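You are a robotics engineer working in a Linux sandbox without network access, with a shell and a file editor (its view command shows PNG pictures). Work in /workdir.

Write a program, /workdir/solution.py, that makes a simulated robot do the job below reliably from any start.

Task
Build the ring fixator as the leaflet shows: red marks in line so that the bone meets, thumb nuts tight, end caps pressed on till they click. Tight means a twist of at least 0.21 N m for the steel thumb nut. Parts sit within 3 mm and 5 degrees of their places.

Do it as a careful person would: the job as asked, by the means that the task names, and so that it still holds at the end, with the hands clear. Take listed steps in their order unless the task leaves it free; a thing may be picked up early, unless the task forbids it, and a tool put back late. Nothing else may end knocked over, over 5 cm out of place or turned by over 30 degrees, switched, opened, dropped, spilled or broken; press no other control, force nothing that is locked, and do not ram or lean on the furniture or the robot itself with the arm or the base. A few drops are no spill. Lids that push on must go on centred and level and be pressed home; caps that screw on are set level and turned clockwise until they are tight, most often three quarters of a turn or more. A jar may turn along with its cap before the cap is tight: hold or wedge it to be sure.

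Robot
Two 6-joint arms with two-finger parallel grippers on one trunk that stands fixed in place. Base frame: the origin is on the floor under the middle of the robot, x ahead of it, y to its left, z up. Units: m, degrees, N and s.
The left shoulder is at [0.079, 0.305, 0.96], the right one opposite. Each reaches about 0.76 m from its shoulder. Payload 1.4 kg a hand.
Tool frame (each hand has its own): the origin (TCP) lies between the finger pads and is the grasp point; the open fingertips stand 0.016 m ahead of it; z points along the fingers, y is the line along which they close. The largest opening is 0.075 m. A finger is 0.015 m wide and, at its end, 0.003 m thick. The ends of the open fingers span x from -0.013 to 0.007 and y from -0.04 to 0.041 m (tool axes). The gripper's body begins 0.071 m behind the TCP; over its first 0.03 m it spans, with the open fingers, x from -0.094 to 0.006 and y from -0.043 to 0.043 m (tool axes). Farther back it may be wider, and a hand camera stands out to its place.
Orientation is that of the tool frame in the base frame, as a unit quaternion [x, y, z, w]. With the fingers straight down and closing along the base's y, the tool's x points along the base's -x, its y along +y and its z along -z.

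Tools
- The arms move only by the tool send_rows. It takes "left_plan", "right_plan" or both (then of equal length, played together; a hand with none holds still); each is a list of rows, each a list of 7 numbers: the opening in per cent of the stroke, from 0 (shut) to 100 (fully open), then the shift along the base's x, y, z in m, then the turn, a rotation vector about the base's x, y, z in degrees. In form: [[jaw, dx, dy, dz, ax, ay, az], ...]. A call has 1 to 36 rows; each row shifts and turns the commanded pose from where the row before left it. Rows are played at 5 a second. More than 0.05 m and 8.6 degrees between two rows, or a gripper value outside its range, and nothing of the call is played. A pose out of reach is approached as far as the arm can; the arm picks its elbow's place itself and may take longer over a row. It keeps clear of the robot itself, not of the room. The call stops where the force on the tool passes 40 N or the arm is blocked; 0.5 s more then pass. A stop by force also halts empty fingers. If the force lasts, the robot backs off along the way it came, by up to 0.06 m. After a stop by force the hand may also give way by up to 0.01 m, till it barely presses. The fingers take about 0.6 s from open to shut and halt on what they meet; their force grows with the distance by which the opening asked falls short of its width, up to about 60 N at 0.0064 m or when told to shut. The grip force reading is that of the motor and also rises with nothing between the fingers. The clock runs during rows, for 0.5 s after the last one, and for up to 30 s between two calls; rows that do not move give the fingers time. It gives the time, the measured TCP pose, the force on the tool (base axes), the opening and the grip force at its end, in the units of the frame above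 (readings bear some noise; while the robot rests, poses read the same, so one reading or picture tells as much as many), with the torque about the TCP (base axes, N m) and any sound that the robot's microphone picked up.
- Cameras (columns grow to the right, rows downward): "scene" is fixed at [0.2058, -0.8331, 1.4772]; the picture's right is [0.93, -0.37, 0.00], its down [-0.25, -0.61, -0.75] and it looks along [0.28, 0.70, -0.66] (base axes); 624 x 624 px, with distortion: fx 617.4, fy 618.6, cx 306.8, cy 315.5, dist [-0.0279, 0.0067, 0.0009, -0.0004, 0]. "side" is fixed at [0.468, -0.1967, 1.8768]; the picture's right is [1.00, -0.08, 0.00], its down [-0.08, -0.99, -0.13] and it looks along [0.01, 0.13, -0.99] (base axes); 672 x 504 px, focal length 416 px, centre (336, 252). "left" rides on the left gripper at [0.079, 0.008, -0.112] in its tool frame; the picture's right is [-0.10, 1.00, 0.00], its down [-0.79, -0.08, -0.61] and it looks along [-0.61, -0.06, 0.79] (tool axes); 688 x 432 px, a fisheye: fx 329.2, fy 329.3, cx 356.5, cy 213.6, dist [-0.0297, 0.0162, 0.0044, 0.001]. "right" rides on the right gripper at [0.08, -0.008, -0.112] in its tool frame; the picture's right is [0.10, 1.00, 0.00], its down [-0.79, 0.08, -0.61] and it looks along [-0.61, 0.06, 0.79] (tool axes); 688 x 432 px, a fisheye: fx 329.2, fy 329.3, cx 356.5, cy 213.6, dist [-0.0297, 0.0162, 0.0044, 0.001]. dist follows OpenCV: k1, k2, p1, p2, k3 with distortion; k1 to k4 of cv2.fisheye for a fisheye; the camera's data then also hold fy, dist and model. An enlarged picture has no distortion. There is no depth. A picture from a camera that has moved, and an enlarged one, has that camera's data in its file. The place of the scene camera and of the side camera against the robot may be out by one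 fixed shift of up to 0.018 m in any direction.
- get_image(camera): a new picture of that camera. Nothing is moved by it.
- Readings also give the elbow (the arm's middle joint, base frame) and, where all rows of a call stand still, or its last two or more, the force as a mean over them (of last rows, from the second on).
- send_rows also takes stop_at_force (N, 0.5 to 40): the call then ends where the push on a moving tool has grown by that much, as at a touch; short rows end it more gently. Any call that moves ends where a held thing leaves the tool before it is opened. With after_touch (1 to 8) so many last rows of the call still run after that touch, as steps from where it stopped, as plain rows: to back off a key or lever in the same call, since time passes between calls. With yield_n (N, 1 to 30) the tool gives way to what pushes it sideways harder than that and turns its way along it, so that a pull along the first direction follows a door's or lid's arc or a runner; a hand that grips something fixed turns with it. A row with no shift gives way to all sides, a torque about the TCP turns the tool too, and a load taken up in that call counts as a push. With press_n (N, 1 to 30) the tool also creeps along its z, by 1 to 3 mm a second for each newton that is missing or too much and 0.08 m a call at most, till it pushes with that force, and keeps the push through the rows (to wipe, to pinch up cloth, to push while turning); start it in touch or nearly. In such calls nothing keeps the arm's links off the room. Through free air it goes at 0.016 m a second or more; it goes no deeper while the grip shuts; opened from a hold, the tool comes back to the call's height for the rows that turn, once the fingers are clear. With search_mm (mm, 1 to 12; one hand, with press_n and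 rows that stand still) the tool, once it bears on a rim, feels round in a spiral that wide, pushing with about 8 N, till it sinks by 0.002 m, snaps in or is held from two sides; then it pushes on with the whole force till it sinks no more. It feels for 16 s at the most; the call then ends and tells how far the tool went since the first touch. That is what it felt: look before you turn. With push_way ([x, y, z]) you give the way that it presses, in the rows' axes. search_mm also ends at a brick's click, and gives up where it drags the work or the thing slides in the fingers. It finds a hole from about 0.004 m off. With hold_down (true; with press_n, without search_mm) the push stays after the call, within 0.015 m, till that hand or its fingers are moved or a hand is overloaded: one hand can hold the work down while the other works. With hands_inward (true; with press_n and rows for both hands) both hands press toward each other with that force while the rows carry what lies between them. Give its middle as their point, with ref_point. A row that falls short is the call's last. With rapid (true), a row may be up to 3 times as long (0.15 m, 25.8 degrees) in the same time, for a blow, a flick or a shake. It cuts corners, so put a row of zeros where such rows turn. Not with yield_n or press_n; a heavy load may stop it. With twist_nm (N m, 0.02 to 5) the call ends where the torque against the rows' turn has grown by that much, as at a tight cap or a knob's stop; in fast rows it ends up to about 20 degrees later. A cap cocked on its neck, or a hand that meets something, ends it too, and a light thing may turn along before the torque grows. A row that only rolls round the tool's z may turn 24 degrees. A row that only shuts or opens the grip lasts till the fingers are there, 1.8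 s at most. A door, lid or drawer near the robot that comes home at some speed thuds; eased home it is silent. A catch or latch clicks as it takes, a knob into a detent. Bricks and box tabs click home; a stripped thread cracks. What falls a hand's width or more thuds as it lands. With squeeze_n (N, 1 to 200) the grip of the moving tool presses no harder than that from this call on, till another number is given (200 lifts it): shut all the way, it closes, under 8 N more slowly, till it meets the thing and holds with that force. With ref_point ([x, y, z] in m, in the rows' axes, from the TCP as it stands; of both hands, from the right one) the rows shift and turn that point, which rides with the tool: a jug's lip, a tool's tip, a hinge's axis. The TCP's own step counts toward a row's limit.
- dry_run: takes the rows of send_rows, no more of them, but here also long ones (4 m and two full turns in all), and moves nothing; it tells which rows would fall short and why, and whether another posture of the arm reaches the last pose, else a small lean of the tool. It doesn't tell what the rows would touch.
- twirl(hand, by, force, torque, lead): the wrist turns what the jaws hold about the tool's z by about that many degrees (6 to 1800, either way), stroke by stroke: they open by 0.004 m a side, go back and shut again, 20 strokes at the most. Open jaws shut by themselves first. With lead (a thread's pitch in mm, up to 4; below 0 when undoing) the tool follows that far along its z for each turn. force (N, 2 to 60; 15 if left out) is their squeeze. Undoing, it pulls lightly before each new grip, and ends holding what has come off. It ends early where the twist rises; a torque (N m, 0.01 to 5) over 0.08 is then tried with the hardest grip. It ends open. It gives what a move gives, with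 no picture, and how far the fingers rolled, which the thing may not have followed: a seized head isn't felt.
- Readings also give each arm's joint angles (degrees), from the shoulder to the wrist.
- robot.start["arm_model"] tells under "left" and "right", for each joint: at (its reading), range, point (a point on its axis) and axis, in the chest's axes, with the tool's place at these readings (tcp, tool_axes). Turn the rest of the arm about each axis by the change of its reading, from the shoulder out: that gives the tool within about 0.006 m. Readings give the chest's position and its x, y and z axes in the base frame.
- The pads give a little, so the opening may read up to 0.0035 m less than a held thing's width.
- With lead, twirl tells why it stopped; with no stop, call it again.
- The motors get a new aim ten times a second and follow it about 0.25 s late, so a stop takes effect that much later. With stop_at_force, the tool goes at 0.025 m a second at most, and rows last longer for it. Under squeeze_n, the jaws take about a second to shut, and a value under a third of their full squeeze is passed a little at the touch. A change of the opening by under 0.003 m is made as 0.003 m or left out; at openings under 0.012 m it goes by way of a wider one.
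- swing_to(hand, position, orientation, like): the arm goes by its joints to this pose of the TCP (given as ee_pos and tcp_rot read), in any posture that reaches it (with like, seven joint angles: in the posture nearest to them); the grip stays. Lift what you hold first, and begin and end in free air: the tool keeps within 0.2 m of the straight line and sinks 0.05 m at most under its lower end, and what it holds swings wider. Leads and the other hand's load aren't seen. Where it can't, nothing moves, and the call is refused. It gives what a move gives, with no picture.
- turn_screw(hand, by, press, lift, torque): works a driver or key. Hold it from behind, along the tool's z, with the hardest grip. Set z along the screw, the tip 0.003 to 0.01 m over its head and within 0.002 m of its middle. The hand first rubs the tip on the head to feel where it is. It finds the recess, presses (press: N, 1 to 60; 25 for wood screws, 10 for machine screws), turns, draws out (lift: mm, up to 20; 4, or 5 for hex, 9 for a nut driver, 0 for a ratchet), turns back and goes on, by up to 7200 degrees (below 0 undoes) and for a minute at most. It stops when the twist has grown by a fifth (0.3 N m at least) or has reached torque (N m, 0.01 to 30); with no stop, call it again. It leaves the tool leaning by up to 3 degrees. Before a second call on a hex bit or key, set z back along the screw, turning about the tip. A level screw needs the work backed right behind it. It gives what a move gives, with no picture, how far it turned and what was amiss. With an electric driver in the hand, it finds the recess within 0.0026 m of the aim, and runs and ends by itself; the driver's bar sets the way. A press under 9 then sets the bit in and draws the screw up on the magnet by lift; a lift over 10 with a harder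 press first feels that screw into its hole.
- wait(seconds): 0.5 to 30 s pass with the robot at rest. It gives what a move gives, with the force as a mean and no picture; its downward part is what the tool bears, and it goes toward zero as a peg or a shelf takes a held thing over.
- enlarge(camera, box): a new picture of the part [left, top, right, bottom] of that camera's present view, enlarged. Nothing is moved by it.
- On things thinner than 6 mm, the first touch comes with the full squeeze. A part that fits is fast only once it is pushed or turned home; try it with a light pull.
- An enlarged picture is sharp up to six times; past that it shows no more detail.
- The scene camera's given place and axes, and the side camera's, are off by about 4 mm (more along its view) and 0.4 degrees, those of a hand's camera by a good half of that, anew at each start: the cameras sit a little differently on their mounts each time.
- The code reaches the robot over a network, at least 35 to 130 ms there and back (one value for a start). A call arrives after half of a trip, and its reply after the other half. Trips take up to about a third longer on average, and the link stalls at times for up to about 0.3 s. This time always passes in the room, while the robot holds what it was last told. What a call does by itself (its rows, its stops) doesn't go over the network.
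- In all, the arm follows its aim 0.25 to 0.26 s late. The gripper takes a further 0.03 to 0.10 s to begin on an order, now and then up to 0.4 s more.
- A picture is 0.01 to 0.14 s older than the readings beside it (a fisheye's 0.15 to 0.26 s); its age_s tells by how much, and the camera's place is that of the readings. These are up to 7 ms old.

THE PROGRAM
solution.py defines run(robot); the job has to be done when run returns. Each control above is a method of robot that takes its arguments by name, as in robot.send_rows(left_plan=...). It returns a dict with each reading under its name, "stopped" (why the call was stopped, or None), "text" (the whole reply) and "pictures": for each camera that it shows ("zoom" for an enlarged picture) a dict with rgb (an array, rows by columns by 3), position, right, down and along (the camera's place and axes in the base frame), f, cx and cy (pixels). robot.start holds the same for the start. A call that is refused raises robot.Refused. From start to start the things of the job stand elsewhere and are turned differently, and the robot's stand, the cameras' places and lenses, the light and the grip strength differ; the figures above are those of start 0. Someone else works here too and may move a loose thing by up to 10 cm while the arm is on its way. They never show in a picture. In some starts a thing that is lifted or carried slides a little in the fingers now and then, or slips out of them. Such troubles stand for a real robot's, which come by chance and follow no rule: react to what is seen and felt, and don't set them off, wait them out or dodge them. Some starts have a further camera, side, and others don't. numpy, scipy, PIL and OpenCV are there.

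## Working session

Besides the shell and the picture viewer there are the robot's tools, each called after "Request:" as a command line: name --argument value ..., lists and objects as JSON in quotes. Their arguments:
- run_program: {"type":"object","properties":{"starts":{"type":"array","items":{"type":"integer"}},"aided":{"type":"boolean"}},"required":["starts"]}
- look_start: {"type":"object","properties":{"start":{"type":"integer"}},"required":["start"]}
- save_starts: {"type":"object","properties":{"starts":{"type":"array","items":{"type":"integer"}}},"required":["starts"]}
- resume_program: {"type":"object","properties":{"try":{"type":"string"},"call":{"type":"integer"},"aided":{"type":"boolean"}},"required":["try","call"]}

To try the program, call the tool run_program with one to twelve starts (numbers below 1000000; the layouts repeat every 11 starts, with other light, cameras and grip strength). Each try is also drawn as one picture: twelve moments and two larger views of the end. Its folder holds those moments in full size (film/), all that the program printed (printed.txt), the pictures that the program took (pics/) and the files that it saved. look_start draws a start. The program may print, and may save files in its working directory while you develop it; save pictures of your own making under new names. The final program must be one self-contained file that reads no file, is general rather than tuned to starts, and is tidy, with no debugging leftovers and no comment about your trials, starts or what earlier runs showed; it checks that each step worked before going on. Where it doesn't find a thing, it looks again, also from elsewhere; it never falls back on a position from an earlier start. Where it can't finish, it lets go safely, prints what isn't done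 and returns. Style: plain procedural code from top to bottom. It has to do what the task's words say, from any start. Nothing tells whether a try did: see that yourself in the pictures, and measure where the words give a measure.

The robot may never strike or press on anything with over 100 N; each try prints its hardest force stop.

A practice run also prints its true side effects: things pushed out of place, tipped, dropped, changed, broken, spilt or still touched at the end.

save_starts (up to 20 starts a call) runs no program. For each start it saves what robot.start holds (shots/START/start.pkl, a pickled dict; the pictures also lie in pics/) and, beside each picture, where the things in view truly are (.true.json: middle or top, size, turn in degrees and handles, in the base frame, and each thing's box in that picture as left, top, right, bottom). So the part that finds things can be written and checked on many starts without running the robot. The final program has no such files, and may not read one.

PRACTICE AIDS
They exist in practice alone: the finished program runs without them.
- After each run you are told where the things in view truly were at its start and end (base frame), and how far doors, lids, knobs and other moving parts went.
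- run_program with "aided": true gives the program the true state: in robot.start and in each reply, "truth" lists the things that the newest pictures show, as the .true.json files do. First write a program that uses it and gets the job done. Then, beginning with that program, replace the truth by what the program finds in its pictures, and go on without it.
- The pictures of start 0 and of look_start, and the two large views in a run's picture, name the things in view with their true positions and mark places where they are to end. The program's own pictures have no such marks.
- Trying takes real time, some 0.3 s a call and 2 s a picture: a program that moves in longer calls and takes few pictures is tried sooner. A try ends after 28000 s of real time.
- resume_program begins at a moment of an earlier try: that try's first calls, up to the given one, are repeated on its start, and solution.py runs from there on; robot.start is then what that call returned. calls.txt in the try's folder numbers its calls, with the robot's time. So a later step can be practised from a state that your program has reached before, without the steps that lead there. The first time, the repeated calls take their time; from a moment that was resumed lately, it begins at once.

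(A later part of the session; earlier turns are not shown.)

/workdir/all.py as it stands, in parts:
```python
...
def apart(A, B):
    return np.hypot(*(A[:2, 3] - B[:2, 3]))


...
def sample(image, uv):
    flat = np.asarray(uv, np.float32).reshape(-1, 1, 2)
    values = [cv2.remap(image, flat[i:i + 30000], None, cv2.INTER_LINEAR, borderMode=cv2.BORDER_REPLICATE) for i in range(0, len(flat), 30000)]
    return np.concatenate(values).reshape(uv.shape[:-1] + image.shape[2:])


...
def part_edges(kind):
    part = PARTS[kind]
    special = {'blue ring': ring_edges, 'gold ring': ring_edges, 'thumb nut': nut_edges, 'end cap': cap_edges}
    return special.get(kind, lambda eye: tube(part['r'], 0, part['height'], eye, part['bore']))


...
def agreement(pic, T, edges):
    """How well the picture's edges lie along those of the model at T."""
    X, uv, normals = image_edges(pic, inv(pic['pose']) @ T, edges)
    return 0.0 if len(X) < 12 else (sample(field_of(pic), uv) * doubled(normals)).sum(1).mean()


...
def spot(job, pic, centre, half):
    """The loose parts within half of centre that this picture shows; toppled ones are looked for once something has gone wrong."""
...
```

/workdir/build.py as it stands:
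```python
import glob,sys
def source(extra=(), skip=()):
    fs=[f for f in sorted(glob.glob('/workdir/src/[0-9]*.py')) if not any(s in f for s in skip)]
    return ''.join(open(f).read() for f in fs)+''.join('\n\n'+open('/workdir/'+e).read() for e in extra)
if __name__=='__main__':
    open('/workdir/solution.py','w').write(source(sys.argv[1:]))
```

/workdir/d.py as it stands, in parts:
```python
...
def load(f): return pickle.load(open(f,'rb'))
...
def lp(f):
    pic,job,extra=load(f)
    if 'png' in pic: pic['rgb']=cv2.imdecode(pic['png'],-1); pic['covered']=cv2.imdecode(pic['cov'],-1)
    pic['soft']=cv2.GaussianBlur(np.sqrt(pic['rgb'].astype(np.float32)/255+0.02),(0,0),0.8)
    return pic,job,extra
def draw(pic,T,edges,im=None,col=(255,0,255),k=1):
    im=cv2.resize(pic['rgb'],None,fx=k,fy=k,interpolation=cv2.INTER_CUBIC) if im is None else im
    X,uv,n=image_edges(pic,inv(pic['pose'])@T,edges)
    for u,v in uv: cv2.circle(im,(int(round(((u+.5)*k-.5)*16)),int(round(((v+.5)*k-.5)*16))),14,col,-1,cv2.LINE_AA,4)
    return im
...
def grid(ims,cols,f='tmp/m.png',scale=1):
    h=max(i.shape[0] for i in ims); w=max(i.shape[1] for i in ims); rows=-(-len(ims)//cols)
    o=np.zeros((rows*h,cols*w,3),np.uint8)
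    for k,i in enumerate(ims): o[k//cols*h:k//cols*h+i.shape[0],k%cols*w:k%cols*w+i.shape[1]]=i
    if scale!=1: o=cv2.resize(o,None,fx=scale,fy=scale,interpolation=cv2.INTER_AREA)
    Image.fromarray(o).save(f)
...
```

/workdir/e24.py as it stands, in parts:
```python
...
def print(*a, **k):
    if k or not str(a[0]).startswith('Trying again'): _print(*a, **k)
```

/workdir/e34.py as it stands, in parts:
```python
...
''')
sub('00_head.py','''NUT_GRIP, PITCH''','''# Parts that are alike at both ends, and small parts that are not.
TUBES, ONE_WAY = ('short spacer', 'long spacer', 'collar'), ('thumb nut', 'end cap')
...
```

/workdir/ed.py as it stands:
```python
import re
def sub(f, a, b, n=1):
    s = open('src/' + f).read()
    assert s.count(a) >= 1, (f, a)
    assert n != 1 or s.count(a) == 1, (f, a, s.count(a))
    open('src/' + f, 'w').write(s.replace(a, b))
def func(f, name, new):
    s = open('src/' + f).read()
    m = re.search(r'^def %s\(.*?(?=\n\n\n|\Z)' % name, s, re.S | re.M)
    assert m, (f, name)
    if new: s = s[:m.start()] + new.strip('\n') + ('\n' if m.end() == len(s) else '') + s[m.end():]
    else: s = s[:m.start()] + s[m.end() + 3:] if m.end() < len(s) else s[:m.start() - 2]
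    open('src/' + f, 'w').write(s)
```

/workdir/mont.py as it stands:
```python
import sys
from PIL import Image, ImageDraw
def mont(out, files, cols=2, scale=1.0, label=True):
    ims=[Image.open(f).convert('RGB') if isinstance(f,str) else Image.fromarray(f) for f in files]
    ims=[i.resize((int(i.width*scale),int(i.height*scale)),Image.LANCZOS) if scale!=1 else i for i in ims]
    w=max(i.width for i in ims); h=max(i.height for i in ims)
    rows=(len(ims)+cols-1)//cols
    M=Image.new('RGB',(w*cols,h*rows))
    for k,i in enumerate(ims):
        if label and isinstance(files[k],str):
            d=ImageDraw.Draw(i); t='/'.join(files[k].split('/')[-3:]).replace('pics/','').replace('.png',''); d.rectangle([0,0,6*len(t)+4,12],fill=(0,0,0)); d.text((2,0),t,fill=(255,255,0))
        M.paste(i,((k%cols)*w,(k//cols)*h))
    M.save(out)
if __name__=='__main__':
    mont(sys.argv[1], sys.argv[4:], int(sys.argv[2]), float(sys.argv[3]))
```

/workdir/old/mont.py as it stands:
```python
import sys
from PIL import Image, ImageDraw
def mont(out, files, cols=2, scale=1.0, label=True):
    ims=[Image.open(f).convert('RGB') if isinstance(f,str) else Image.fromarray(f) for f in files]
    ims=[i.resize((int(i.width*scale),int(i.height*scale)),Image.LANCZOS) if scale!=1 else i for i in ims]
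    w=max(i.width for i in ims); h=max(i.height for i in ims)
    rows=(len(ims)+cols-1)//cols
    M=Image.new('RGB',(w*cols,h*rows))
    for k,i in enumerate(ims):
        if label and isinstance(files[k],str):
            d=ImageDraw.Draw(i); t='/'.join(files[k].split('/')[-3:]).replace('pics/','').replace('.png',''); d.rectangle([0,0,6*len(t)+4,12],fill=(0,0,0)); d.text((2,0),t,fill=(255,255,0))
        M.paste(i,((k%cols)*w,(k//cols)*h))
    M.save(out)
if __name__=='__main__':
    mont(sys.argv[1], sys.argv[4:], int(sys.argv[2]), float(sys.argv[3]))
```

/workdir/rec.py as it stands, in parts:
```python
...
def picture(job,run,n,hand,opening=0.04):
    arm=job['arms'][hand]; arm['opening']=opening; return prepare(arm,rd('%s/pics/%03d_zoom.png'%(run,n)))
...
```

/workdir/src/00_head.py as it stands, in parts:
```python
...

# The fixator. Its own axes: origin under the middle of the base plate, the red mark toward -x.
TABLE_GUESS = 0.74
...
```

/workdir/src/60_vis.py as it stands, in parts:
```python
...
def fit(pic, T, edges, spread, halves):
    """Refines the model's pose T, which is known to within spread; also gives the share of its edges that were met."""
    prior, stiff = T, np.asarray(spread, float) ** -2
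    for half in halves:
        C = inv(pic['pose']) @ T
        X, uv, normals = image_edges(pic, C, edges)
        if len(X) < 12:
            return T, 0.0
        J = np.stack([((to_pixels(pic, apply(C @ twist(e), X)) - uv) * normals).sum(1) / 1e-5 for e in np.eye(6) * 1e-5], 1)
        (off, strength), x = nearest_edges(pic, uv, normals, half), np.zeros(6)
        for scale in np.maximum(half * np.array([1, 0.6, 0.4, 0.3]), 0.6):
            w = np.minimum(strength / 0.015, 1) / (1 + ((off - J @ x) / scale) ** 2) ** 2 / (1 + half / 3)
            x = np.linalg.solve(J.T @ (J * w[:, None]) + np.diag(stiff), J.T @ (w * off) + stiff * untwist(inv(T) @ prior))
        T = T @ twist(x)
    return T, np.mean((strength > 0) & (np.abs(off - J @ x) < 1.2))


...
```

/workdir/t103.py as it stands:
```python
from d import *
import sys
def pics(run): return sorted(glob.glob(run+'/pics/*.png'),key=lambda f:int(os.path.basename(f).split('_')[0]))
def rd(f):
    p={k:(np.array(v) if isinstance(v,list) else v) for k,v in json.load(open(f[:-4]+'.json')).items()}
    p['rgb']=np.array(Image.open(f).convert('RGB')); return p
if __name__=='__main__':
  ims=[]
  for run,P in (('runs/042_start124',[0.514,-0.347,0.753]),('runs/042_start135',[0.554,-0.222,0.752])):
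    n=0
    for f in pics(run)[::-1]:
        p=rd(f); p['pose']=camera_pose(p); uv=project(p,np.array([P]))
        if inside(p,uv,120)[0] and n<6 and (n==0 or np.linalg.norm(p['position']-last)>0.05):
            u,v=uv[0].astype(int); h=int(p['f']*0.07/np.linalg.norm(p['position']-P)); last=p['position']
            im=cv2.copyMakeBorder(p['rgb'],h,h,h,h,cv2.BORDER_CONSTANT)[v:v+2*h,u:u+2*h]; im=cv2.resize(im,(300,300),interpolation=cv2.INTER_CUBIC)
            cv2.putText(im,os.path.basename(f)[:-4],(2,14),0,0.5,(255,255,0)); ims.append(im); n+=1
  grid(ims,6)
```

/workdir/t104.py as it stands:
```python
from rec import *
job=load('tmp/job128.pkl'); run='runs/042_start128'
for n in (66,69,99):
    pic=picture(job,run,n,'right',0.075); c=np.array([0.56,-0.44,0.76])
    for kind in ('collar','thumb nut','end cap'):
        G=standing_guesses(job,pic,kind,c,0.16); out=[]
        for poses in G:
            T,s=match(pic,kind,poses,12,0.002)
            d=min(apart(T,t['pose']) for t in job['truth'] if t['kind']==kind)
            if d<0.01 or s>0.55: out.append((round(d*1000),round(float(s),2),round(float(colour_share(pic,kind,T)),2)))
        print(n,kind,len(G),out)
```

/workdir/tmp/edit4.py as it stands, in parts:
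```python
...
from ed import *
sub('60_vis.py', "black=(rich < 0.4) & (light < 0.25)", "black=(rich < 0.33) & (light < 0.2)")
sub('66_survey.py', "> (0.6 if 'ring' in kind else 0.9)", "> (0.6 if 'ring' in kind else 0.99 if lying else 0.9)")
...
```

```bash
cd /workdir && python3 t104.py && python3 - <<'E'
from ed import *
sub('60_vis.py', '''    return T, np.mean((strength > 0) & (np.abs(off - J @ x) < 1.2))''',
'''    met, glare = (strength > 0) & (np.abs(off - J @ x) < 1.2), sample(pic['soft'], uv).min(1) > GLARE
    return T, met.sum() / max((met | ~glare).sum(), 0.7 * len(met))''')
sub('60_vis.py', '''also gives the share of its edges that were met."""''','''also gives the share of its edges met, less those lost in glare."""''')
sub('00_head.py', '''# The fixator. Its own axes''','''# A picture's smoothed copy is burnt out above this value.
GLARE = 0.985

# The fixator. Its own axes''')
E
echo; python3 t104.py
```

```text
66 collar 8 [(1, 0.68, 1.0), (2, 0.65, 1.0), (2, 0.63, 1.0)]
66 thumb nut 8 [(2, 0.86, 1.0), (6, 0.38, 1.0), (2, 0.8, 1.0), (5, 0.42, 1.0), (3, 0.7, 1.0)]
66 end cap 5 [(1, 0.94, 1.0), (1, 0.97, 0.96), (0, 0.98, 1.0), (0, 0.95, 1.0), (1, 0.97, 0.96)]
69 collar 8 [(3, 0.62, 1.0), (3, 0.63, 1.0), (47, 0.56, 1.0), (51, 0.57, 1.0)]
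69 thumb nut 8 [(0, 0.82, 1.0), (2, 0.75, 1.0), (13, 0.58, 1.0), (2, 0.77, 1.0), (5, 0.76, 1.0), (9, 0.84, 1.0)]
69 end cap 5 [(4, 0.95, 0.92), (2, 0.96, 0.92), (6, 0.96, 0.75), (2, 0.96, 0.92), (1, 0.96, 0.92)]
99 collar 8 [(3, 0.62, 1.0), (2, 0.59, 1.0), (2, 0.68, 1.0)]
99 thumb nut 8 [(1, 0.8, 1.0), (1, 0.71, 1.0), (3, 0.77, 1.0), (8, 0.38, 1.0)]
99 end cap 6 [(2, 0.95, 1.0), (4, 0.97, 1.0), (2, 0.95, 1.0), (1, 0.95, 1.0), (3, 0.96, 1.0), (1, 0.96, 1.0)]

66 collar 8 [(1, 0.84, 1.0), (2, 0.82, 1.0), (2, 0.87, 1.0), (49, 0.64, 1.0)]
66 thumb nut 8 [(2, 0.92, 1.0), (6, 0.52, 1.0), (2, 0.94, 1.0), (5, 0.59, 1.0), (3, 0.86, 1.0)]
66 end cap 5 [(1, 0.94, 1.0), (1, 0.97, 0.96), (0, 0.98, 1.0), (0, 0.95, 1.0), (1, 0.97, 0.96)]
69 collar 8 [(3, 0.89, 1.0), (3, 0.91, 1.0), (47, 0.7, 1.0), (51, 0.82, 1.0), (50, 0.59, 1.0), (52, 0.75, 1.0), (46, 0.7, 1.0)]
69 thumb nut 8 [(0, 0.92, 1.0), (18, 0.64, 1.0), (2, 0.91, 1.0), (13, 0.73, 1.0), (2, 0.95, 1.0), (10, 0.55, 1.0), (5, 0.94, 1.0), (9, 0.94, 1.0)]
69 end cap 5 [(4, 0.95, 0.92), (2, 0.96, 0.92), (6, 0.96, 0.75), (2, 0.96, 0.92), (1, 0.96, 0.92)]
99 collar 8 [(3, 0.83, 1.0), (2, 0.79, 1.0), (2, 0.91, 1.0)]
99 thumb nut 8 [(1, 0.91, 1.0), (1, 0.93, 1.0), (3, 0.89, 1.0), (8, 0.5, 1.0)]
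99 end cap 6 [(2, 0.95, 1.0), (4, 0.97, 1.0), (2, 0.95, 1.0), (1, 0.95, 1.0), (3, 0.96, 1.0), (1, 0.96, 1.0)]
```

```bash
cd /workdir && cat > t109.py <<'E'
from rec import *
job=load('tmp/job128.pkl'); run='runs/042_start128'
fs=[f for f in pics(run) if f.endswith('zoom.png')]
ims=[]
for f in fs:
    n=int(os.path.basename(f).split('_')[0])
    if n<50 or n>110: continue
    p=rd(f)
    if p['f']>700: continue
    hand='right' if p['position'][1]<job['base'][1,3]-0.05 else 'left'
    pic=picture(job,run,n,hand,0.075); eye=pic['pose'][:3,3]; d=pic['pose'][:3,2]; c=eye+d*(0.76-eye[2])/d[2]
    out=[]
    for t in spot(job,pic,c,0.16):
        dd=min([apart(t['pose'],u['pose']) for u in job['truth'] if u['kind']==t['kind']])
        out.append((t['kind'][:7],round(dd*1000),round(float(t['share']),2)))
    print(n,hand,round(p['f']),c.round(2),out,flush=True)
    if n in (66,69,99): ims.append(pic['rgb'])
grid(ims,3)
E
python3 t109.py
```

```text
54 left 681 [0.62 0.08 0.76] []Traceback (most recent call last):
  File "/workdir/t109.py", line 18, in <module>
    grid(ims,3)
    ~~~~^^^^^^^
  File "/workdir/d.py", line 43, in grid
    h=max(i.shape[0] for i in ims); w=max(i.shape[1] for i in ims); rows=-(-len(ims)//cols)
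ValueError: max() iterable argument is empty
```

View /workdir/tmp/m.png

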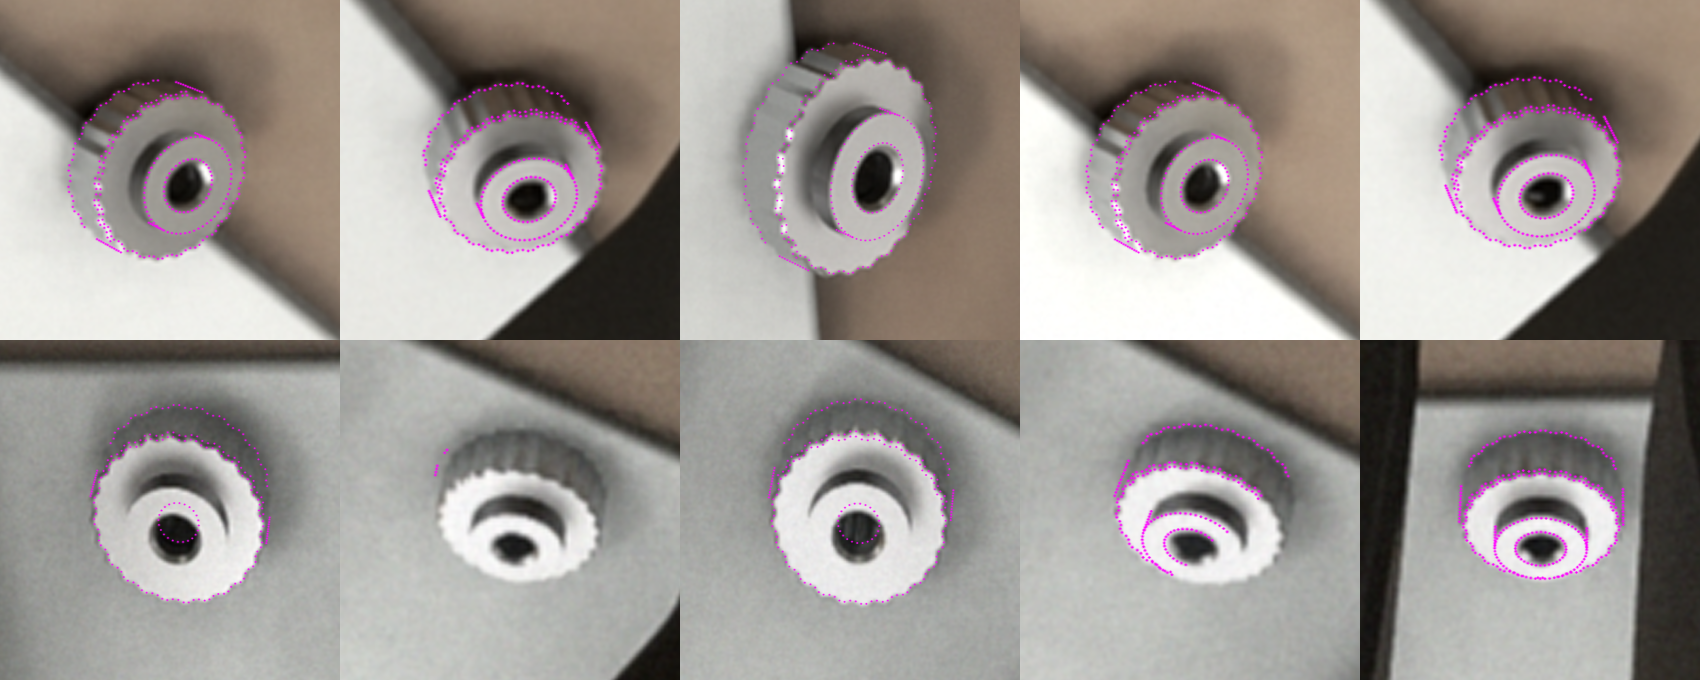

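```bash
cd /workdir && sed -i "s/if p\['f'\]>700: continue/if p['f']>1100 or n<57: continue/" t109.py && python3 t109.py
```

```text
59 right 1034 [0.72 0.14 0.76] [('collar', 554, 0.76), ('collar', 499, 0.73)]
61 right 715 [ 0.58 -0.21  0.76] [('gold ri', 1, 0.96)]
64 right 729 [ 0.76 -0.21  0.76] []
66 right 730 [ 0.79 -0.47  0.76] []
69 right 704 [ 0.58 -0.49  0.76] [('end cap', 2, 0.97), ('end cap', 2, 0.96), ('end cap', 1, 0.95), ('thumb n', 1, 0.95), ('thumb n', 0, 0.93), ('thumb n', 2, 0.91), ('collar', 2, 0.91), ('collar', 1, 0.88)]
73 left 704 [0.56 0.07 0.76] [('blue ri', 2, 0.94)]
75 left 710 [0.75 0.08 0.76] [('blue ri', 1, 0.97), ('collar', 405, 0.78), ('collar', 499, 0.73)]
78 left 717 [0.75 0.34 0.76] []
80 left 717 [0.58 0.35 0.76] [('short s', 3, 0.93), ('short s', 3, 0.92), ('long sp', 2, 0.92), ('short s', 2, 0.92), ('long sp', 2, 0.85), ('long sp', 3, 0.82)]
83 left 723 [0.55 0.44 0.76] [('long sp', 1, 0.92), ('short s', 2, 0.92), ('short s', 2, 0.91), ('short s', 1, 0.9)]
85 left 723 [0.74 0.44 0.76] [('long sp', 3, 0.92), ('short s', 3, 0.92)]
88 left 717 [0.79 0.19 0.76] []
90 left 717 [0.59 0.16 0.76] [('blue ri', 2, 0.95)]
94 right 704 [ 0.57 -0.3   0.76] [('gold ri', 1, 0.97), ('collar', 0, 0.92), ('collar', 1, 0.91), ('thumb n', 1, 0.9)]
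97 right 716 [ 0.78 -0.32  0.76] [('collar', 294, 0.93), ('collar', 284, 0.9)]
99 right 737 [ 0.75 -0.59  0.76] [('end cap', 1, 0.96), ('thumb n', 1, 0.89)]
102 right 723 [ 0.53 -0.57  0.76] [('end cap', 2, 0.97), ('end cap', 2, 0.95), ('thumb n', 2, 0.93), ('thumb n', 1, 0.89)]
106 left 765 [ 0.36 -0.76  0.76] []
110 right 704 [ 0.39 -0.02  0.76] []
```

```bash
cd /workdir && cat > t110.py <<'E'
from rec import *
job=load('tmp/job128.pkl'); run='runs/042_start128'; ims=[]
for n,hand in ((59,'right'),(75,'left'),(97,'right'),(69,'right')):
    pic=picture(job,run,n,hand,0.075); eye=pic['pose'][:3,3]; d=pic['pose'][:3,2]; c=eye+d*(0.76-eye[2])/d[2]
    im=pic['rgb'].copy()
    for t in spot(job,pic,c,0.16):
        if t['kind']=='collar': im=draw(pic,t['pose'],part_edges('collar'),im); print(n,t['pose'][:3,3],t['share'],agreement(pic,t['pose'],part_edges('collar')))
    ims.append(im)
grid(ims,4)
for s in range(11):
    for f in glob.glob('shots/%d/pics/*.true.json'%s):
        for t in json.load(open(f))['things']:
            if 'leaf' in t['name']: print(s,t); break
        else: continue
        break
E
python3 t110.py
```

```text
59 [0.747  0.1503 0.748 ] 0.7558139534883721 0.29694843
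59 [0.8034 0.0737 0.748 ] 0.7272727272727273 0.23910794
75 [ 0.7502 -0.0065  0.748 ] 0.775 0.31213552
75 [0.7709 0.086  0.748 ] 0.7252747252747253 0.414424
97 [ 0.8869 -0.2873  0.748 ] 0.9270516717325228 0.4589743
97 [ 0.8879 -0.3292  0.748 ] 0.8966565349544073 0.3922742
69 [ 0.5548 -0.3956  0.748 ] 0.9062980030721967 0.54050404
69 [ 0.5005 -0.4043  0.748 ] 0.8755760368663595 0.5482161
```

View /workdir/tmp/m.png

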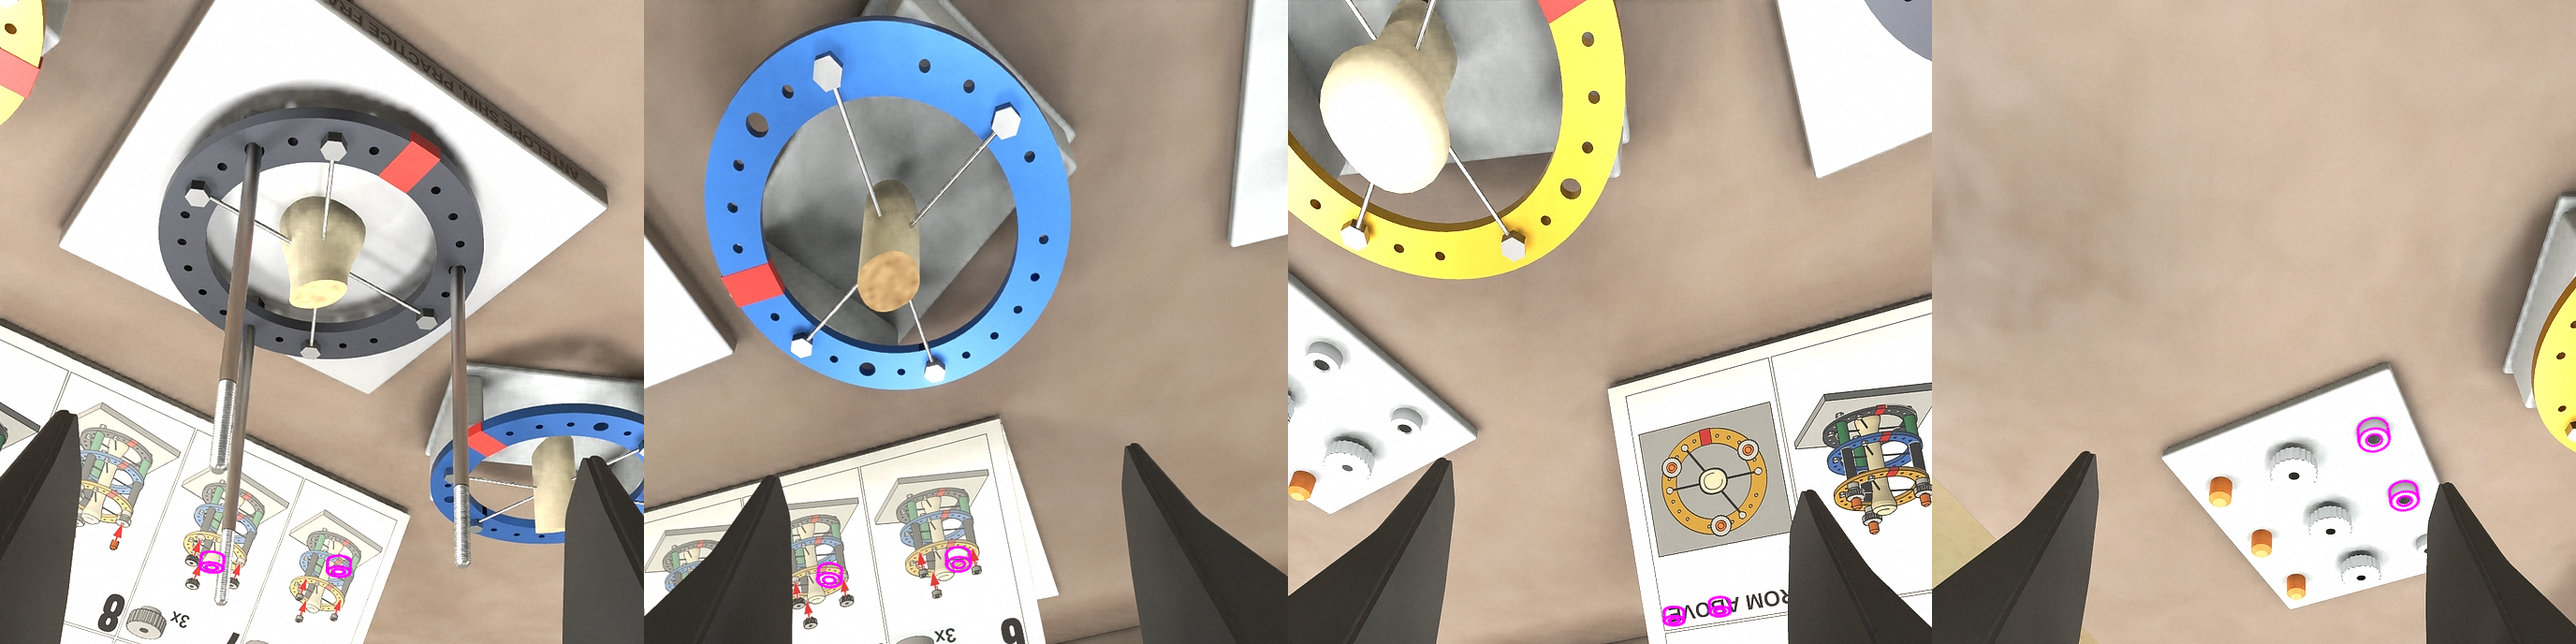

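```bash
cd /workdir && cat t100.py; ls runs | tail -60 | tr '\n' ' '; ls shots | tr '\n' ' '; ls tmp | head -50 | tr '\n' ' '; cat dbg.py; df -h . | tail -1
```

```text
from d import *
import sys
fs=[f for r in sorted(glob.glob('runs/03[349]_*')) for f in sorted(glob.glob(r+'/p_*_spot.pkl'))[:9] if int(f.split('p_')[-1][:4])<125]
fs=fs[int(sys.argv[1])::2]; gaps={'thumb nut':[],'end cap':[]}
for f in fs:
    pic,job,ex=lp(f)
    for kind in gaps:
        for poses in standing_guesses(job,pic,kind,ex['centre'],0.16):
            a=lay_model(pic,kind,poses,12,0.002)
            if a[1]<0.72 or colour_share(pic,kind,a[0])<0.6: continue
            b=lay_model(pic,kind,[upside_down(kind,a[0])],12,0.002); e=part_edges(kind)
            g=b[1]-a[1]+2*(agreement(pic,b[0],e)-agreement(pic,a[0],e)); gaps[kind].append(g)
            if g>-0.05: print(f,kind,round(g,2),round(a[1],2),round(b[1],2),round(in_full_view(pic,e,a[0]),2),a[0][:3,3],flush=True)
for k,v in gaps.items(): print(k,len(v),np.percentile(v,[0,5,50,95,100]))
033_start81 033_start89 033_start90 033_start91 033_start92 033_start93 033_start94 034_start100 034_start101 034_start102 034_start103 034_start104 034_start95 034_start96 034_start97 034_start98 034_start99 035_start97 036_start95 037_start98 038_start100 039_start105 039_start106 039_start107 039_start108 039_start109 039_start110 039_start111 039_start112 040_start113 040_start114 040_start115 040_start116 040_start117 040_start118 040_start119 040_start120 040_start121 040_start122 040_start123 041_start105 041_start106 041_start107 041_start108 041_start109 041_start110 041_start111 041_start114 042_start124 042_start125 042_start126 042_start127 042_start128 042_start129 042_start130 042_start131 042_start132 042_start133 042_start134 042_start135 0 1 10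 124 128 135 2 3 4 5 6 7 8 9 a.png a0.txt b.png c.png cand_c.pkl cand_n.pkl d.png e.py edit1.py edit2.py edit3.py edit4.py edit5.py job124.pkl job128.pkl job135.pkl m.png nuts.pkl r sets.pkl import pickle, time, copy, traceback, sys, os
from PIL import Image
np.set_printoptions(precision=4, suppress=True, linewidth=200)
DBG = dict(n=0, log=[], clock=0, fits=[], job=None, depth=0, save='all')
class Spy:
    def __init__(s, robot): s._r = robot; s.start = robot.start; s.Refused = robot.Refused
    def __getattr__(s, name):
        f = getattr(s._r, name)
        def call(**kw):
            r = f(**kw); DBG['n'] += 1; DBG['clock'] = r.get('clock', DBG['clock'])
            DBG['log'].append((DBG['n'], name, kw, {k: v for k, v in r.items() if k not in ('pictures',)}))
            if 'truth' in r: DBG['truth'] = r['truth']
            if r.get('stopped'): say('STOPPED: %s' % r['stopped'])
            for l in r.get('text', '').split('\n'):
                if l.split(':')[0] not in r and l.strip() and 'joints allow' not in l and name not in ('get_image', 'enlarge'): say('TEXT ' + l[:200])
            for k in r:
                if 'sound' in k or 'heard' in k or 'reach' in k: say('%s: %s' % (k.upper(), r[k]))
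            return r
        return call
TRACE = open('trace.txt', 'w')
def say(*a): print('[%d %.0fs]' % (DBG['n'], DBG['clock']), *a, file=TRACE, flush=True)
def slim(job):
    j = {k: v for k, v in job.items() if k != 'robot'}; j = copy.deepcopy(j)
    for a in j['arms'].values(): a['lens'] = dict(a['lens'], rgb=np.zeros((432, 688, 0), np.uint8))
    return j
def keep(pic, tag, job=None, **extra):
    ok, jpg = cv2.imencode('.png', pic['rgb'], [cv2.IMWRITE_PNG_COMPRESSION, 3])
    pickle.dump((dict({k: v for k, v in pic.items() if k not in ('soft', 'field', 'rgb', 'covered')}, png=jpg, cov=cv2.imencode('.png', pic['covered'])[1]), slim(job) if job else None, extra), open('p_%s.pkl' % tag, 'wb'))
def checkpoint(job, tag):
    pickle.dump((DBG['n'], slim(job)), open('ck_%s.pkl' % tag, 'wb')); say('checkpoint', tag)
def save_log(): pickle.dump(DBG['log'], open('log.pkl', 'wb'))
def restore(robot, f):
    n, job = pickle.load(open(f, 'rb')); job['robot'] = Spy(robot); DBG['n'] = n; DBG['job'] = job
    for a in job['arms'].values(): a['lens'] = dict(a['lens'], rgb=np.zeros((432, 688, 3), np.uint8))
    return job
def mm(v): return (np.asarray(v) * 1000).round(1)
def pp(T): x = untwist(T); return '%s mm %s deg' % (mm(x[:3]), (x[3:] / DEG).round(1))
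def st(arm): return 'F %s Tq %s op %.1f' % (arm['force'], arm['torque'], arm['opening'] * 1000)
def hook(name, before=None, after=None):
    f = globals()[name]
    def g(*a, **k):
        state = before(*a, **k) if before else None
        try: r = f(*a, **k)
        except (Mishap, Unfinished) as e:
            if not getattr(e, 'told', 0): say('!! %s in %s: %s' % (type(e).__name__, name, e)); e.told = 1
            if after and name in ('locate', 'check_hold'): after(None, state, *a, **k)
            raise
        if after: after(r, state, *a, **k)
        return r
    globals()[name] = g
def fresh(*a, **k): DBG['fits'] = []
def shot(tag, fits=None, **extra):
    fits = DBG['fits'] if fits is None else fits
    if not fits: return 0
    pic, T, edges, share = max(fits, key=lambda f: f[3])
    X, uv, n = image_edges(pic, inv(pic['pose']) @ T, edges)
    keep(pic, '%04d_%s' % (DBG['n'], tag), DBG['job'], T=T, uv=uv, share=share, **extra)
    return round(float(share), 2)
hook('fit', after=lambda r, s, pic, T, edges, *a, **k: DBG['fits'].append((pic, r[0], edges, r[1])))
hook('new_job', after=lambda r, s, robot: DBG.update(job=r))
hook('learn_errors', after=lambda r, s, job, arm, sightings, known: arm.update(sightings=sightings))
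def cal_after(r, s, job, arm):
    rows = np.array([untwist(inv(true_pose(dict(arm, slack=sl), read)) @ job['base'] @ inv(C) @ inv(mount(arm))) for read, sl, C in arm['sightings']])
    x = arm['errors']; DBG['fits'] = []
    say('calibrated', arm['hand'], len(rows), 'rms', (rows.std(0) * ([1000] * 3 + [57.3] * 3)).round(2), 'off', (x[:6] / DEG).round(1), 'base', job['base'][:3, 3], round(yaw_of(job['base']) / DEG, 2))
hook('calibrate', after=cal_after)
hook('spot', after=lambda r, s, job, pic, c, half: (fresh(), keep(pic, '%04d_spot' % DBG['n'], job, centre=c), say('spot', c, [(t['kind'], round(float(t['share']), 2)) for t in r])))
hook('survey', after=lambda r, s, job, near: say('surveyed', all_known(job), [(t['kind'], t['pose'][:3, 3].round(3).tolist()) for t in job['things'] if not t['placed']]))
hook('locate', lambda job, arm, thing, m: (fresh(), thing['pose'])[1],
     lambda r, s, job, arm, thing, m: say(' locate', shot('locate', kind=thing['kind']), mm(thing['pose'][:3, 3] - s[:3, 3]), 'colour %.2f' % (colour_share(DBG['fits'][-1][0], thing['kind'], DBG['fits'][-1][1]) if DBG['fits'] else -1)))
hook('check_hold', lambda job, arm: (fresh(), arm['held'])[1], lambda r, s, job, arm: say(' hold', shot('hold'), pp(inv(s) @ arm['held']), 'op', mm(arm['opening'])))
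def frame_after(r, s, job, pic):
    say(' frame', shot('frame', DBG['fits'][:2]), None if r is None else mm(apply(r, UP * ROD_TOP) - apply(job['base'], UP * ROD_TOP))); fresh()
hook('sight_frame', fresh, frame_after)
hook('height_on_rod', None, lambda r, s, job, arm, kind, rod: say(' height', shot('height', DBG['fits'][-1:]), None if r is None else mm(r), 'colour %.2f' % colour_share(DBG['fits'][-1][0], kind, DBG['fits'][-1][1])))
hook('pick_up', lambda job, w: say('pick', w['thing']['kind'], w['arm']['hand'], w['thing']['pose'][:3, 3], 'tilt/pick/place/drop/cost', np.round([w['tilt'] / DEG, w['pick'] / DEG, w.get('place', 0) / DEG, w.get('drop', 0) * 1000, w.get('cost', 0)])),
     lambda r, s, job, w: say(' picked', st(w['arm'])))
hook('settle', after=lambda r, s, job, arm, T, *a: r or say(' unsettled', mm(T[:3, 3] - tool(arm)[:3, 3]), (arm['trim'] / DEG).round(2)))
hook('line_up', after=lambda r, s, job, way, rod: say(' lined up', pp(inv(r) @ tool(way['arm']) @ way['arm']['held'])))
hook('find_hole', lambda *a: DBG['n'], lambda r, s, job, arm, mouth: say(' hole', r, 'rubs', DBG['n'] - s - 1, mm(depth_on(arm, mouth))))
hook('slide_down', after=lambda r, s, job, arm, mouth, depth: say(' slid', mm(depth_on(arm, mouth)), 'of', mm(depth), st(arm)))
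hook('press_cap', lambda *a: DBG['n'], lambda r, s, job, arm, mouth: say(' cap', r, 'force', 2 + 3 * (DBG['n'] - s - 1), mm(depth_on(arm, mouth)), st(arm)))
hook('widest_swing', after=lambda r, s, *a: say(' swing', r[0]['hand'], np.round(np.array(r[1:]) / DEG)))
def swing_after(r, s, job, arm, p, tilt, first, last, push=0, rest=0):
    if push: DBG.setdefault('tw', []).append(float(arm['torque'][2]))
    elif DBG.get('tw'): say('  twists', DBG.pop('tw'))
hook('swing', after=swing_after)
hook('tighten', after=lambda r, s, *a: say('  last twists', DBG.pop('tw', None)))
for name in ('press_home', 'set_down', 'put_aside', 'look_again', 'empty_hands', 'recover'): hook(name, lambda *a, name=name: say('>>', name))
def way_text(w): return 'None' if not w else '%s %s lean %.0f tilt %.0f pick %.0f place %.0f drop %.0f cost %.1f goal %s lean %.0f' % (w['thing']['kind'], w['arm']['hand'], lean_of(w['start'])[0] / DEG, w['tilt'] / DEG, w['pick'] / DEG, w['place'] / DEG, w['drop'] * 1000, w['cost'], w['goal'][:3, 3].round(3), lean_of(w['goal'])[0] / DEG)
for name in ('way_to_stand', 'way_to_clear'): hook(name, None, lambda r, s, *a, name=name: say('>>', name, way_text(r)))
hook('play'); hook('grasp'); hook('put_on'); hook('bring'); hook('find_way')
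hook('install', lambda job, kind, rod: (checkpoint(job, '%s%s' % (kind.replace(' ', '_'), '' if rod is None else rod)), save_log()))
main = run
def run(robot):
    pickle.dump(robot.start, open('start.pkl', 'wb'))
    try: main(Spy(robot))
    except Exception: traceback.print_exc(file=TRACE); traceback.print_exc()
    print('calls', DBG['n'], 'clock', DBG['clock']); TRACE.flush()
    save_log()
def go_on(robot, ck):
    job = restore(robot, ck)
    steps = [(kind, rod) for kind in PARTS for rod in ([None] if 'ring' in kind else range(3))][sum(t['placed'] for t in job['things']):]
    return job, steps
/dev/vda        252G   25G   57G  31% /
```

```bash
cd /workdir && cat > t111.py <<'E'
from d import *
import sys
rows=[]
runs=sorted(glob.glob('runs/03[349]_*'))[int(sys.argv[1])::2]
for r in runs:
    if not os.path.exists(r+'/ck_short_spacer0.pkl'): continue
    known=load(r+'/ck_short_spacer0.pkl'); n0=known[0]; known=known[1]['things']
    for f in sorted(glob.glob(r+'/p_*_spot.pkl')):
        if int(f.split('p_')[-1][:4])>n0: continue
        pic,job,ex=lp(f)
        for t in spot(job,pic,ex['centre'],0.16):
            d=min([apart(t['pose'],u['pose']) for u in known if u['kind']==t['kind']]+[1])
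            rows.append((f,t['kind'],d,t['share'],agreement(pic,t['pose'],part_edges(t['kind'])),t['pose'][:3,3]))
pickle.dump(rows,open('tmp/rows%s.pkl'%sys.argv[1],'wb'))
E
time (python3 t111.py 0 & python3 t111.py 1; wait) && python3 - <<'E'
import pickle,numpy as np
rows=sum([pickle.load(open('/workdir/tmp/rows%d.pkl'%i,'rb')) for i in (0,1)],[])
for k in sorted({r[1] for r in rows}):
    T=np.array([r[3:5] for r in rows if r[1]==k and r[2]<0.012])
    print(k,len(T),'share',np.percentile(T[:,0],[0,2,10,50]).round(2),'agree',np.percentile(T[:,1],[0,2,10,50]).round(2))
for r in rows:
    if r[2]>=0.012: print(r[0],r[1],np.round(r[2:5],2),r[5].round(3))
E
```

```text
blue ring 45 share [0.93 0.93 0.94 0.97] agree [0.75 0.76 0.79 0.85]
collar 157 share [0.74 0.77 0.83 0.87] agree [0.55 0.58 0.7  0.84]
end cap 132 share [0.89 0.92 0.93 0.96] agree [0.76 0.76 0.79 0.89]
gold ring 47 share [0.87 0.89 0.91 0.95] agree [0.74 0.74 0.77 0.82]
long spacer 124 share [0.75 0.84 0.88 0.93] agree [0.69 0.75 0.86 0.91]
short spacer 126 share [0.84 0.85 0.88 0.91] agree [0.72 0.83 0.87 0.91]
thumb nut 128 share [0.77 0.79 0.84 0.88] agree [0.48 0.51 0.61 0.7 ]
real	4m4.860s
user	7m37.423s
sys	0m2.311s
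```

```bash
cd /workdir && sed -i "s/round(float(t\['share'\]),2)))/round(float(t['share']),2),round(float(agreement(pic,t['pose'],part_edges(t['kind']))),2)))/; s/if n<50 or n>110: continue/if n not in (59,69,75,94,97,99,102): continue/" t109.py && python3 t109.py
```

```text
59 right 1034 [0.72 0.14 0.76] [('collar', 554, 0.76, 0.3), ('collar', 499, 0.73, 0.24)]
69 right 704 [ 0.58 -0.49  0.76] [('end cap', 2, 0.97, 0.83), ('end cap', 2, 0.96, 0.79), ('end cap', 1, 0.95, 0.76), ('thumb n', 1, 0.95, 0.47), ('thumb n', 0, 0.93, 0.52), ('thumb n', 2, 0.91, 0.46), ('collar', 2, 0.91, 0.54), ('collar', 1, 0.88, 0.55)]
75 left 710 [0.75 0.08 0.76] [('blue ri', 1, 0.97, 0.9), ('collar', 405, 0.78, 0.31), ('collar', 499, 0.73, 0.41)]
94 right 704 [ 0.57 -0.3   0.76] [('gold ri', 1, 0.97, 0.82), ('collar', 0, 0.92, 0.54), ('collar', 1, 0.91, 0.55), ('thumb n', 1, 0.9, 0.43)]
97 right 716 [ 0.78 -0.32  0.76] [('collar', 294, 0.93, 0.46), ('collar', 284, 0.9, 0.39)]
99 right 737 [ 0.75 -0.59  0.76] [('end cap', 1, 0.96, 0.88), ('thumb n', 1, 0.89, 0.48)]
102 right 723 [ 0.53 -0.57  0.76] [('end cap', 2, 0.97, 0.81), ('end cap', 2, 0.95, 0.83), ('thumb n', 2, 0.93, 0.42), ('thumb n', 1, 0.89, 0.47)]
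```

```bash
cd /workdir && diff -r src old/src_v9; cat e24.py; grep -l "spot_on_edge" t*.py; cat t98.py | head -40; ls runs/041_start105 | head -80 | tr '\n' ' '
```

```text
diff -r src/00_head.py old/src_v9/00_head.py
37,39d36
< # A picture's smoothed copy is burnt out above this value.
< GLARE = 0.985
< 
diff -r src/60_vis.py old/src_v9/60_vis.py
30c30
<     """Refines the model's pose T, which is known to within spread; also gives the share of its edges met, less those lost in glare."""
---
>     """Refines the model's pose T, which is known to within spread; also gives the share of its edges that were met."""
43,44c43
<     met, glare = (strength > 0) & (np.abs(off - J @ x) < 1.2), sample(pic['soft'], uv).min(1) > GLARE
<     return T, met.sum() / max((met | ~glare).sum(), 0.7 * len(met))
---
>     return T, np.mean((strength > 0) & (np.abs(off - J @ x) < 1.2))
RNG = np.random.default_rng(); PLAIN = []
def topple(job, kind, down):
    part = PARTS[kind]; way = None
    for _ in range(4):
        for thing in RNG.permutation(loose(job, kind)):
            spots = free_spots(job, thing['pose'])
            goals = [(on_side(kind, spots[int(RNG.integers(min(len(spots), 16)))][:3, 3] + UP * (part['r'] + 0.001), RNG.random() * 6.28, 83 * DEG), RNG.random() * 20) for _ in range(24)] if spots else []
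            way = way_to_spot(job, [thing], goals, [50 * DEG])
            if way: break
        if way: break
        look_over(job, np.r_[FRONT_STRIP[int(RNG.integers(5))], job['table'] + 0.02], 0, 62)
    if not way: say('cannot topple', kind); return
    say('TOPPLE', way_text(way)); pick_up(job, way); set_down(job, way['arm'], way['goal'], way['place'])
    if down:
        way = way_to_spot(job, [thing], [(upside_down(kind, T), 0) for T in free_spots(job, thing['pose'])[:8]])
        if way: say('TOPPLE', way_text(way)); pick_up(job, way); set_down(job, way['arm'], way['goal'], way['place'])
    near = shifted(upright(thing['pose'][:3, 3]), polar(0.04, RNG.random() * 6.28))
    forget(job, [thing]); job['failed'].append(shifted(near, [0.05, 0, 0])); look_again(job, near)
_install, _press, _newjob = install, press_cap, new_job
def new_job(robot):
    if np.linalg.norm(np.array(robot.start['pictures']['right']['position']) - [0.2555, -0.33, 1.0742]) < 0.0003: PLAIN.append(1); say('PLAIN')
    return _newjob(robot)
def install(job, kind, rod):
    if rod == 0 and kind in ('collar', 'thumb nut') and not PLAIN:
        try: topple(job, kind, kind == 'thumb nut' and RNG.random() < 0.4)
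        except Mishap as e: recover(job, e); look_again(job, job['site'])
    _install(job, kind, rod)
def pulled(job, arm, mouth):
    n = len(DBG['log']); z = arm['read'][2, 3]; r = bears_pull(job, arm, mouth); h = arm['hand']
    return r, [(round(1000 * (l[3][h + '_ee_pos'][2] - z), 1), l[3][h + '_force'][2]) for l in DBG['log'][n:]]
def press_cap(job, arm, mouth):
    if not PLAIN: say('PULL loose', has_clicked(arm), pulled(job, arm, mouth))
    r = _press(job, arm, mouth)
    say('PULL fast', has_clicked(arm), pulled(job, arm, mouth))
    return r
_print = print
def print(*a, **k):
    if k or not str(a[0]).startswith('Trying again'): _print(*a, **k)
t107.py
t81.py
t86.py
from d import *
out=load('tmp/nuts.pkl'); rng=np.random.default_rng(0); kind='thumb nut'
inv_=['037_start98/p_0616','037_start98/p_0620','041_start105/p_0621','041_start105/p_0626']
sel=[o for o in out if any(i in o[0] for i in inv_)]+[o for o in out if abs(o[1])<0.3][::2]+[out[i] for i in rng.choice(len(out),24,replace=False) if out[i][1]>0.9]
for f,c,s in sel:
    pic,job,ex=lp(f); T=ex['T']
    if T[2,2]<-0.5: T=upside_down(kind,T)
    px=pic['f']*0.008/np.linalg.norm(T[:3,3]-pic['pose'][:3,3])
    a=lay_model(pic,kind,[T],px,0.005); b=lay_model(pic,kind,[upside_down(kind,a[0])],px,0.005)
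    res=[]
    for r in (0.0039,0.0041,0.0043): res.append(round(float(agreement(pic,b[0],lambda eye:circle(r,0,36))),2))
    print(f[5:-11],'INV' if any(i in f for i in inv_) else c,'share %.2f %.2f'%(a[1],b[1]),'agree %.2f %.2f'%tuple(agreement(pic,x[0],nut_edges) for x in (a,b)),
      'bore %.2f'%agreement(pic,a[0],lambda eye:circle(0.00316,0.015,24)),res,'rim %.2f'%agreement(pic,b[0],lambda eye:circle(0.0078,0,36)),flush=True)
calls.txt ck_blue_ring.pkl ck_collar0.pkl ck_collar1.pkl ck_collar2.pkl ck_gold_ring.pkl ck_long_spacer0.pkl ck_long_spacer1.pkl ck_long_spacer2.pkl ck_short_spacer0.pkl ck_short_spacer1.pkl ck_short_spacer2.pkl ck_thumb_nut0.pkl ck_thumb_nut1.pkl film film.png log.pkl p_0052_spot.pkl p_0054_spot.pkl p_0056_spot.pkl p_0058_spot.pkl p_0061_spot.pkl p_0063_spot.pkl p_0065_spot.pkl p_0067_locate.pkl p_0071_locate.pkl p_0075_hold.pkl p_0078_hold.pkl p_0079_frame.pkl p_0081_hold.pkl p_0082_frame.pkl p_0098_frame.pkl p_0098_height.pkl p_0100_locate.pkl p_0105_locate.pkl p_0109_hold.pkl p_0111_hold.pkl p_0112_frame.pkl p_0114_hold.pkl p_0115_frame.pkl p_0117_hold.pkl p_0118_frame.pkl p_0121_hold.pkl p_0122_frame.pkl p_0135_frame.pkl p_0135_height.pkl p_0137_locate.pkl p_0143_locate.pkl p_0147_hold.pkl p_0151_hold.pkl p_0152_frame.pkl p_0167_frame.pkl p_0167_height.pkl p_0169_locate.pkl p_0173_locate.pkl p_0177_hold.pkl p_0181_hold.pkl p_0182_frame.pkl p_0185_hold.pkl p_0186_frame.pkl p_0198_frame.pkl p_0198_height.pkl p_0200_locate.pkl p_0204_locate.pkl p_0208_hold.pkl p_0211_hold.pkl p_0212_frame.pkl p_0227_frame.pkl p_0227_height.pkl p_0229_locate.pkl p_0234_locate.pkl p_0238_hold.pkl p_0241_hold.pkl p_0242_frame.pkl p_0245_hold.pkl p_0246_frame.pkl p_0249_hold.pkl p_0250_frame.pkl p_0253_hold.pkl p_0254_frame.pkl 
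```

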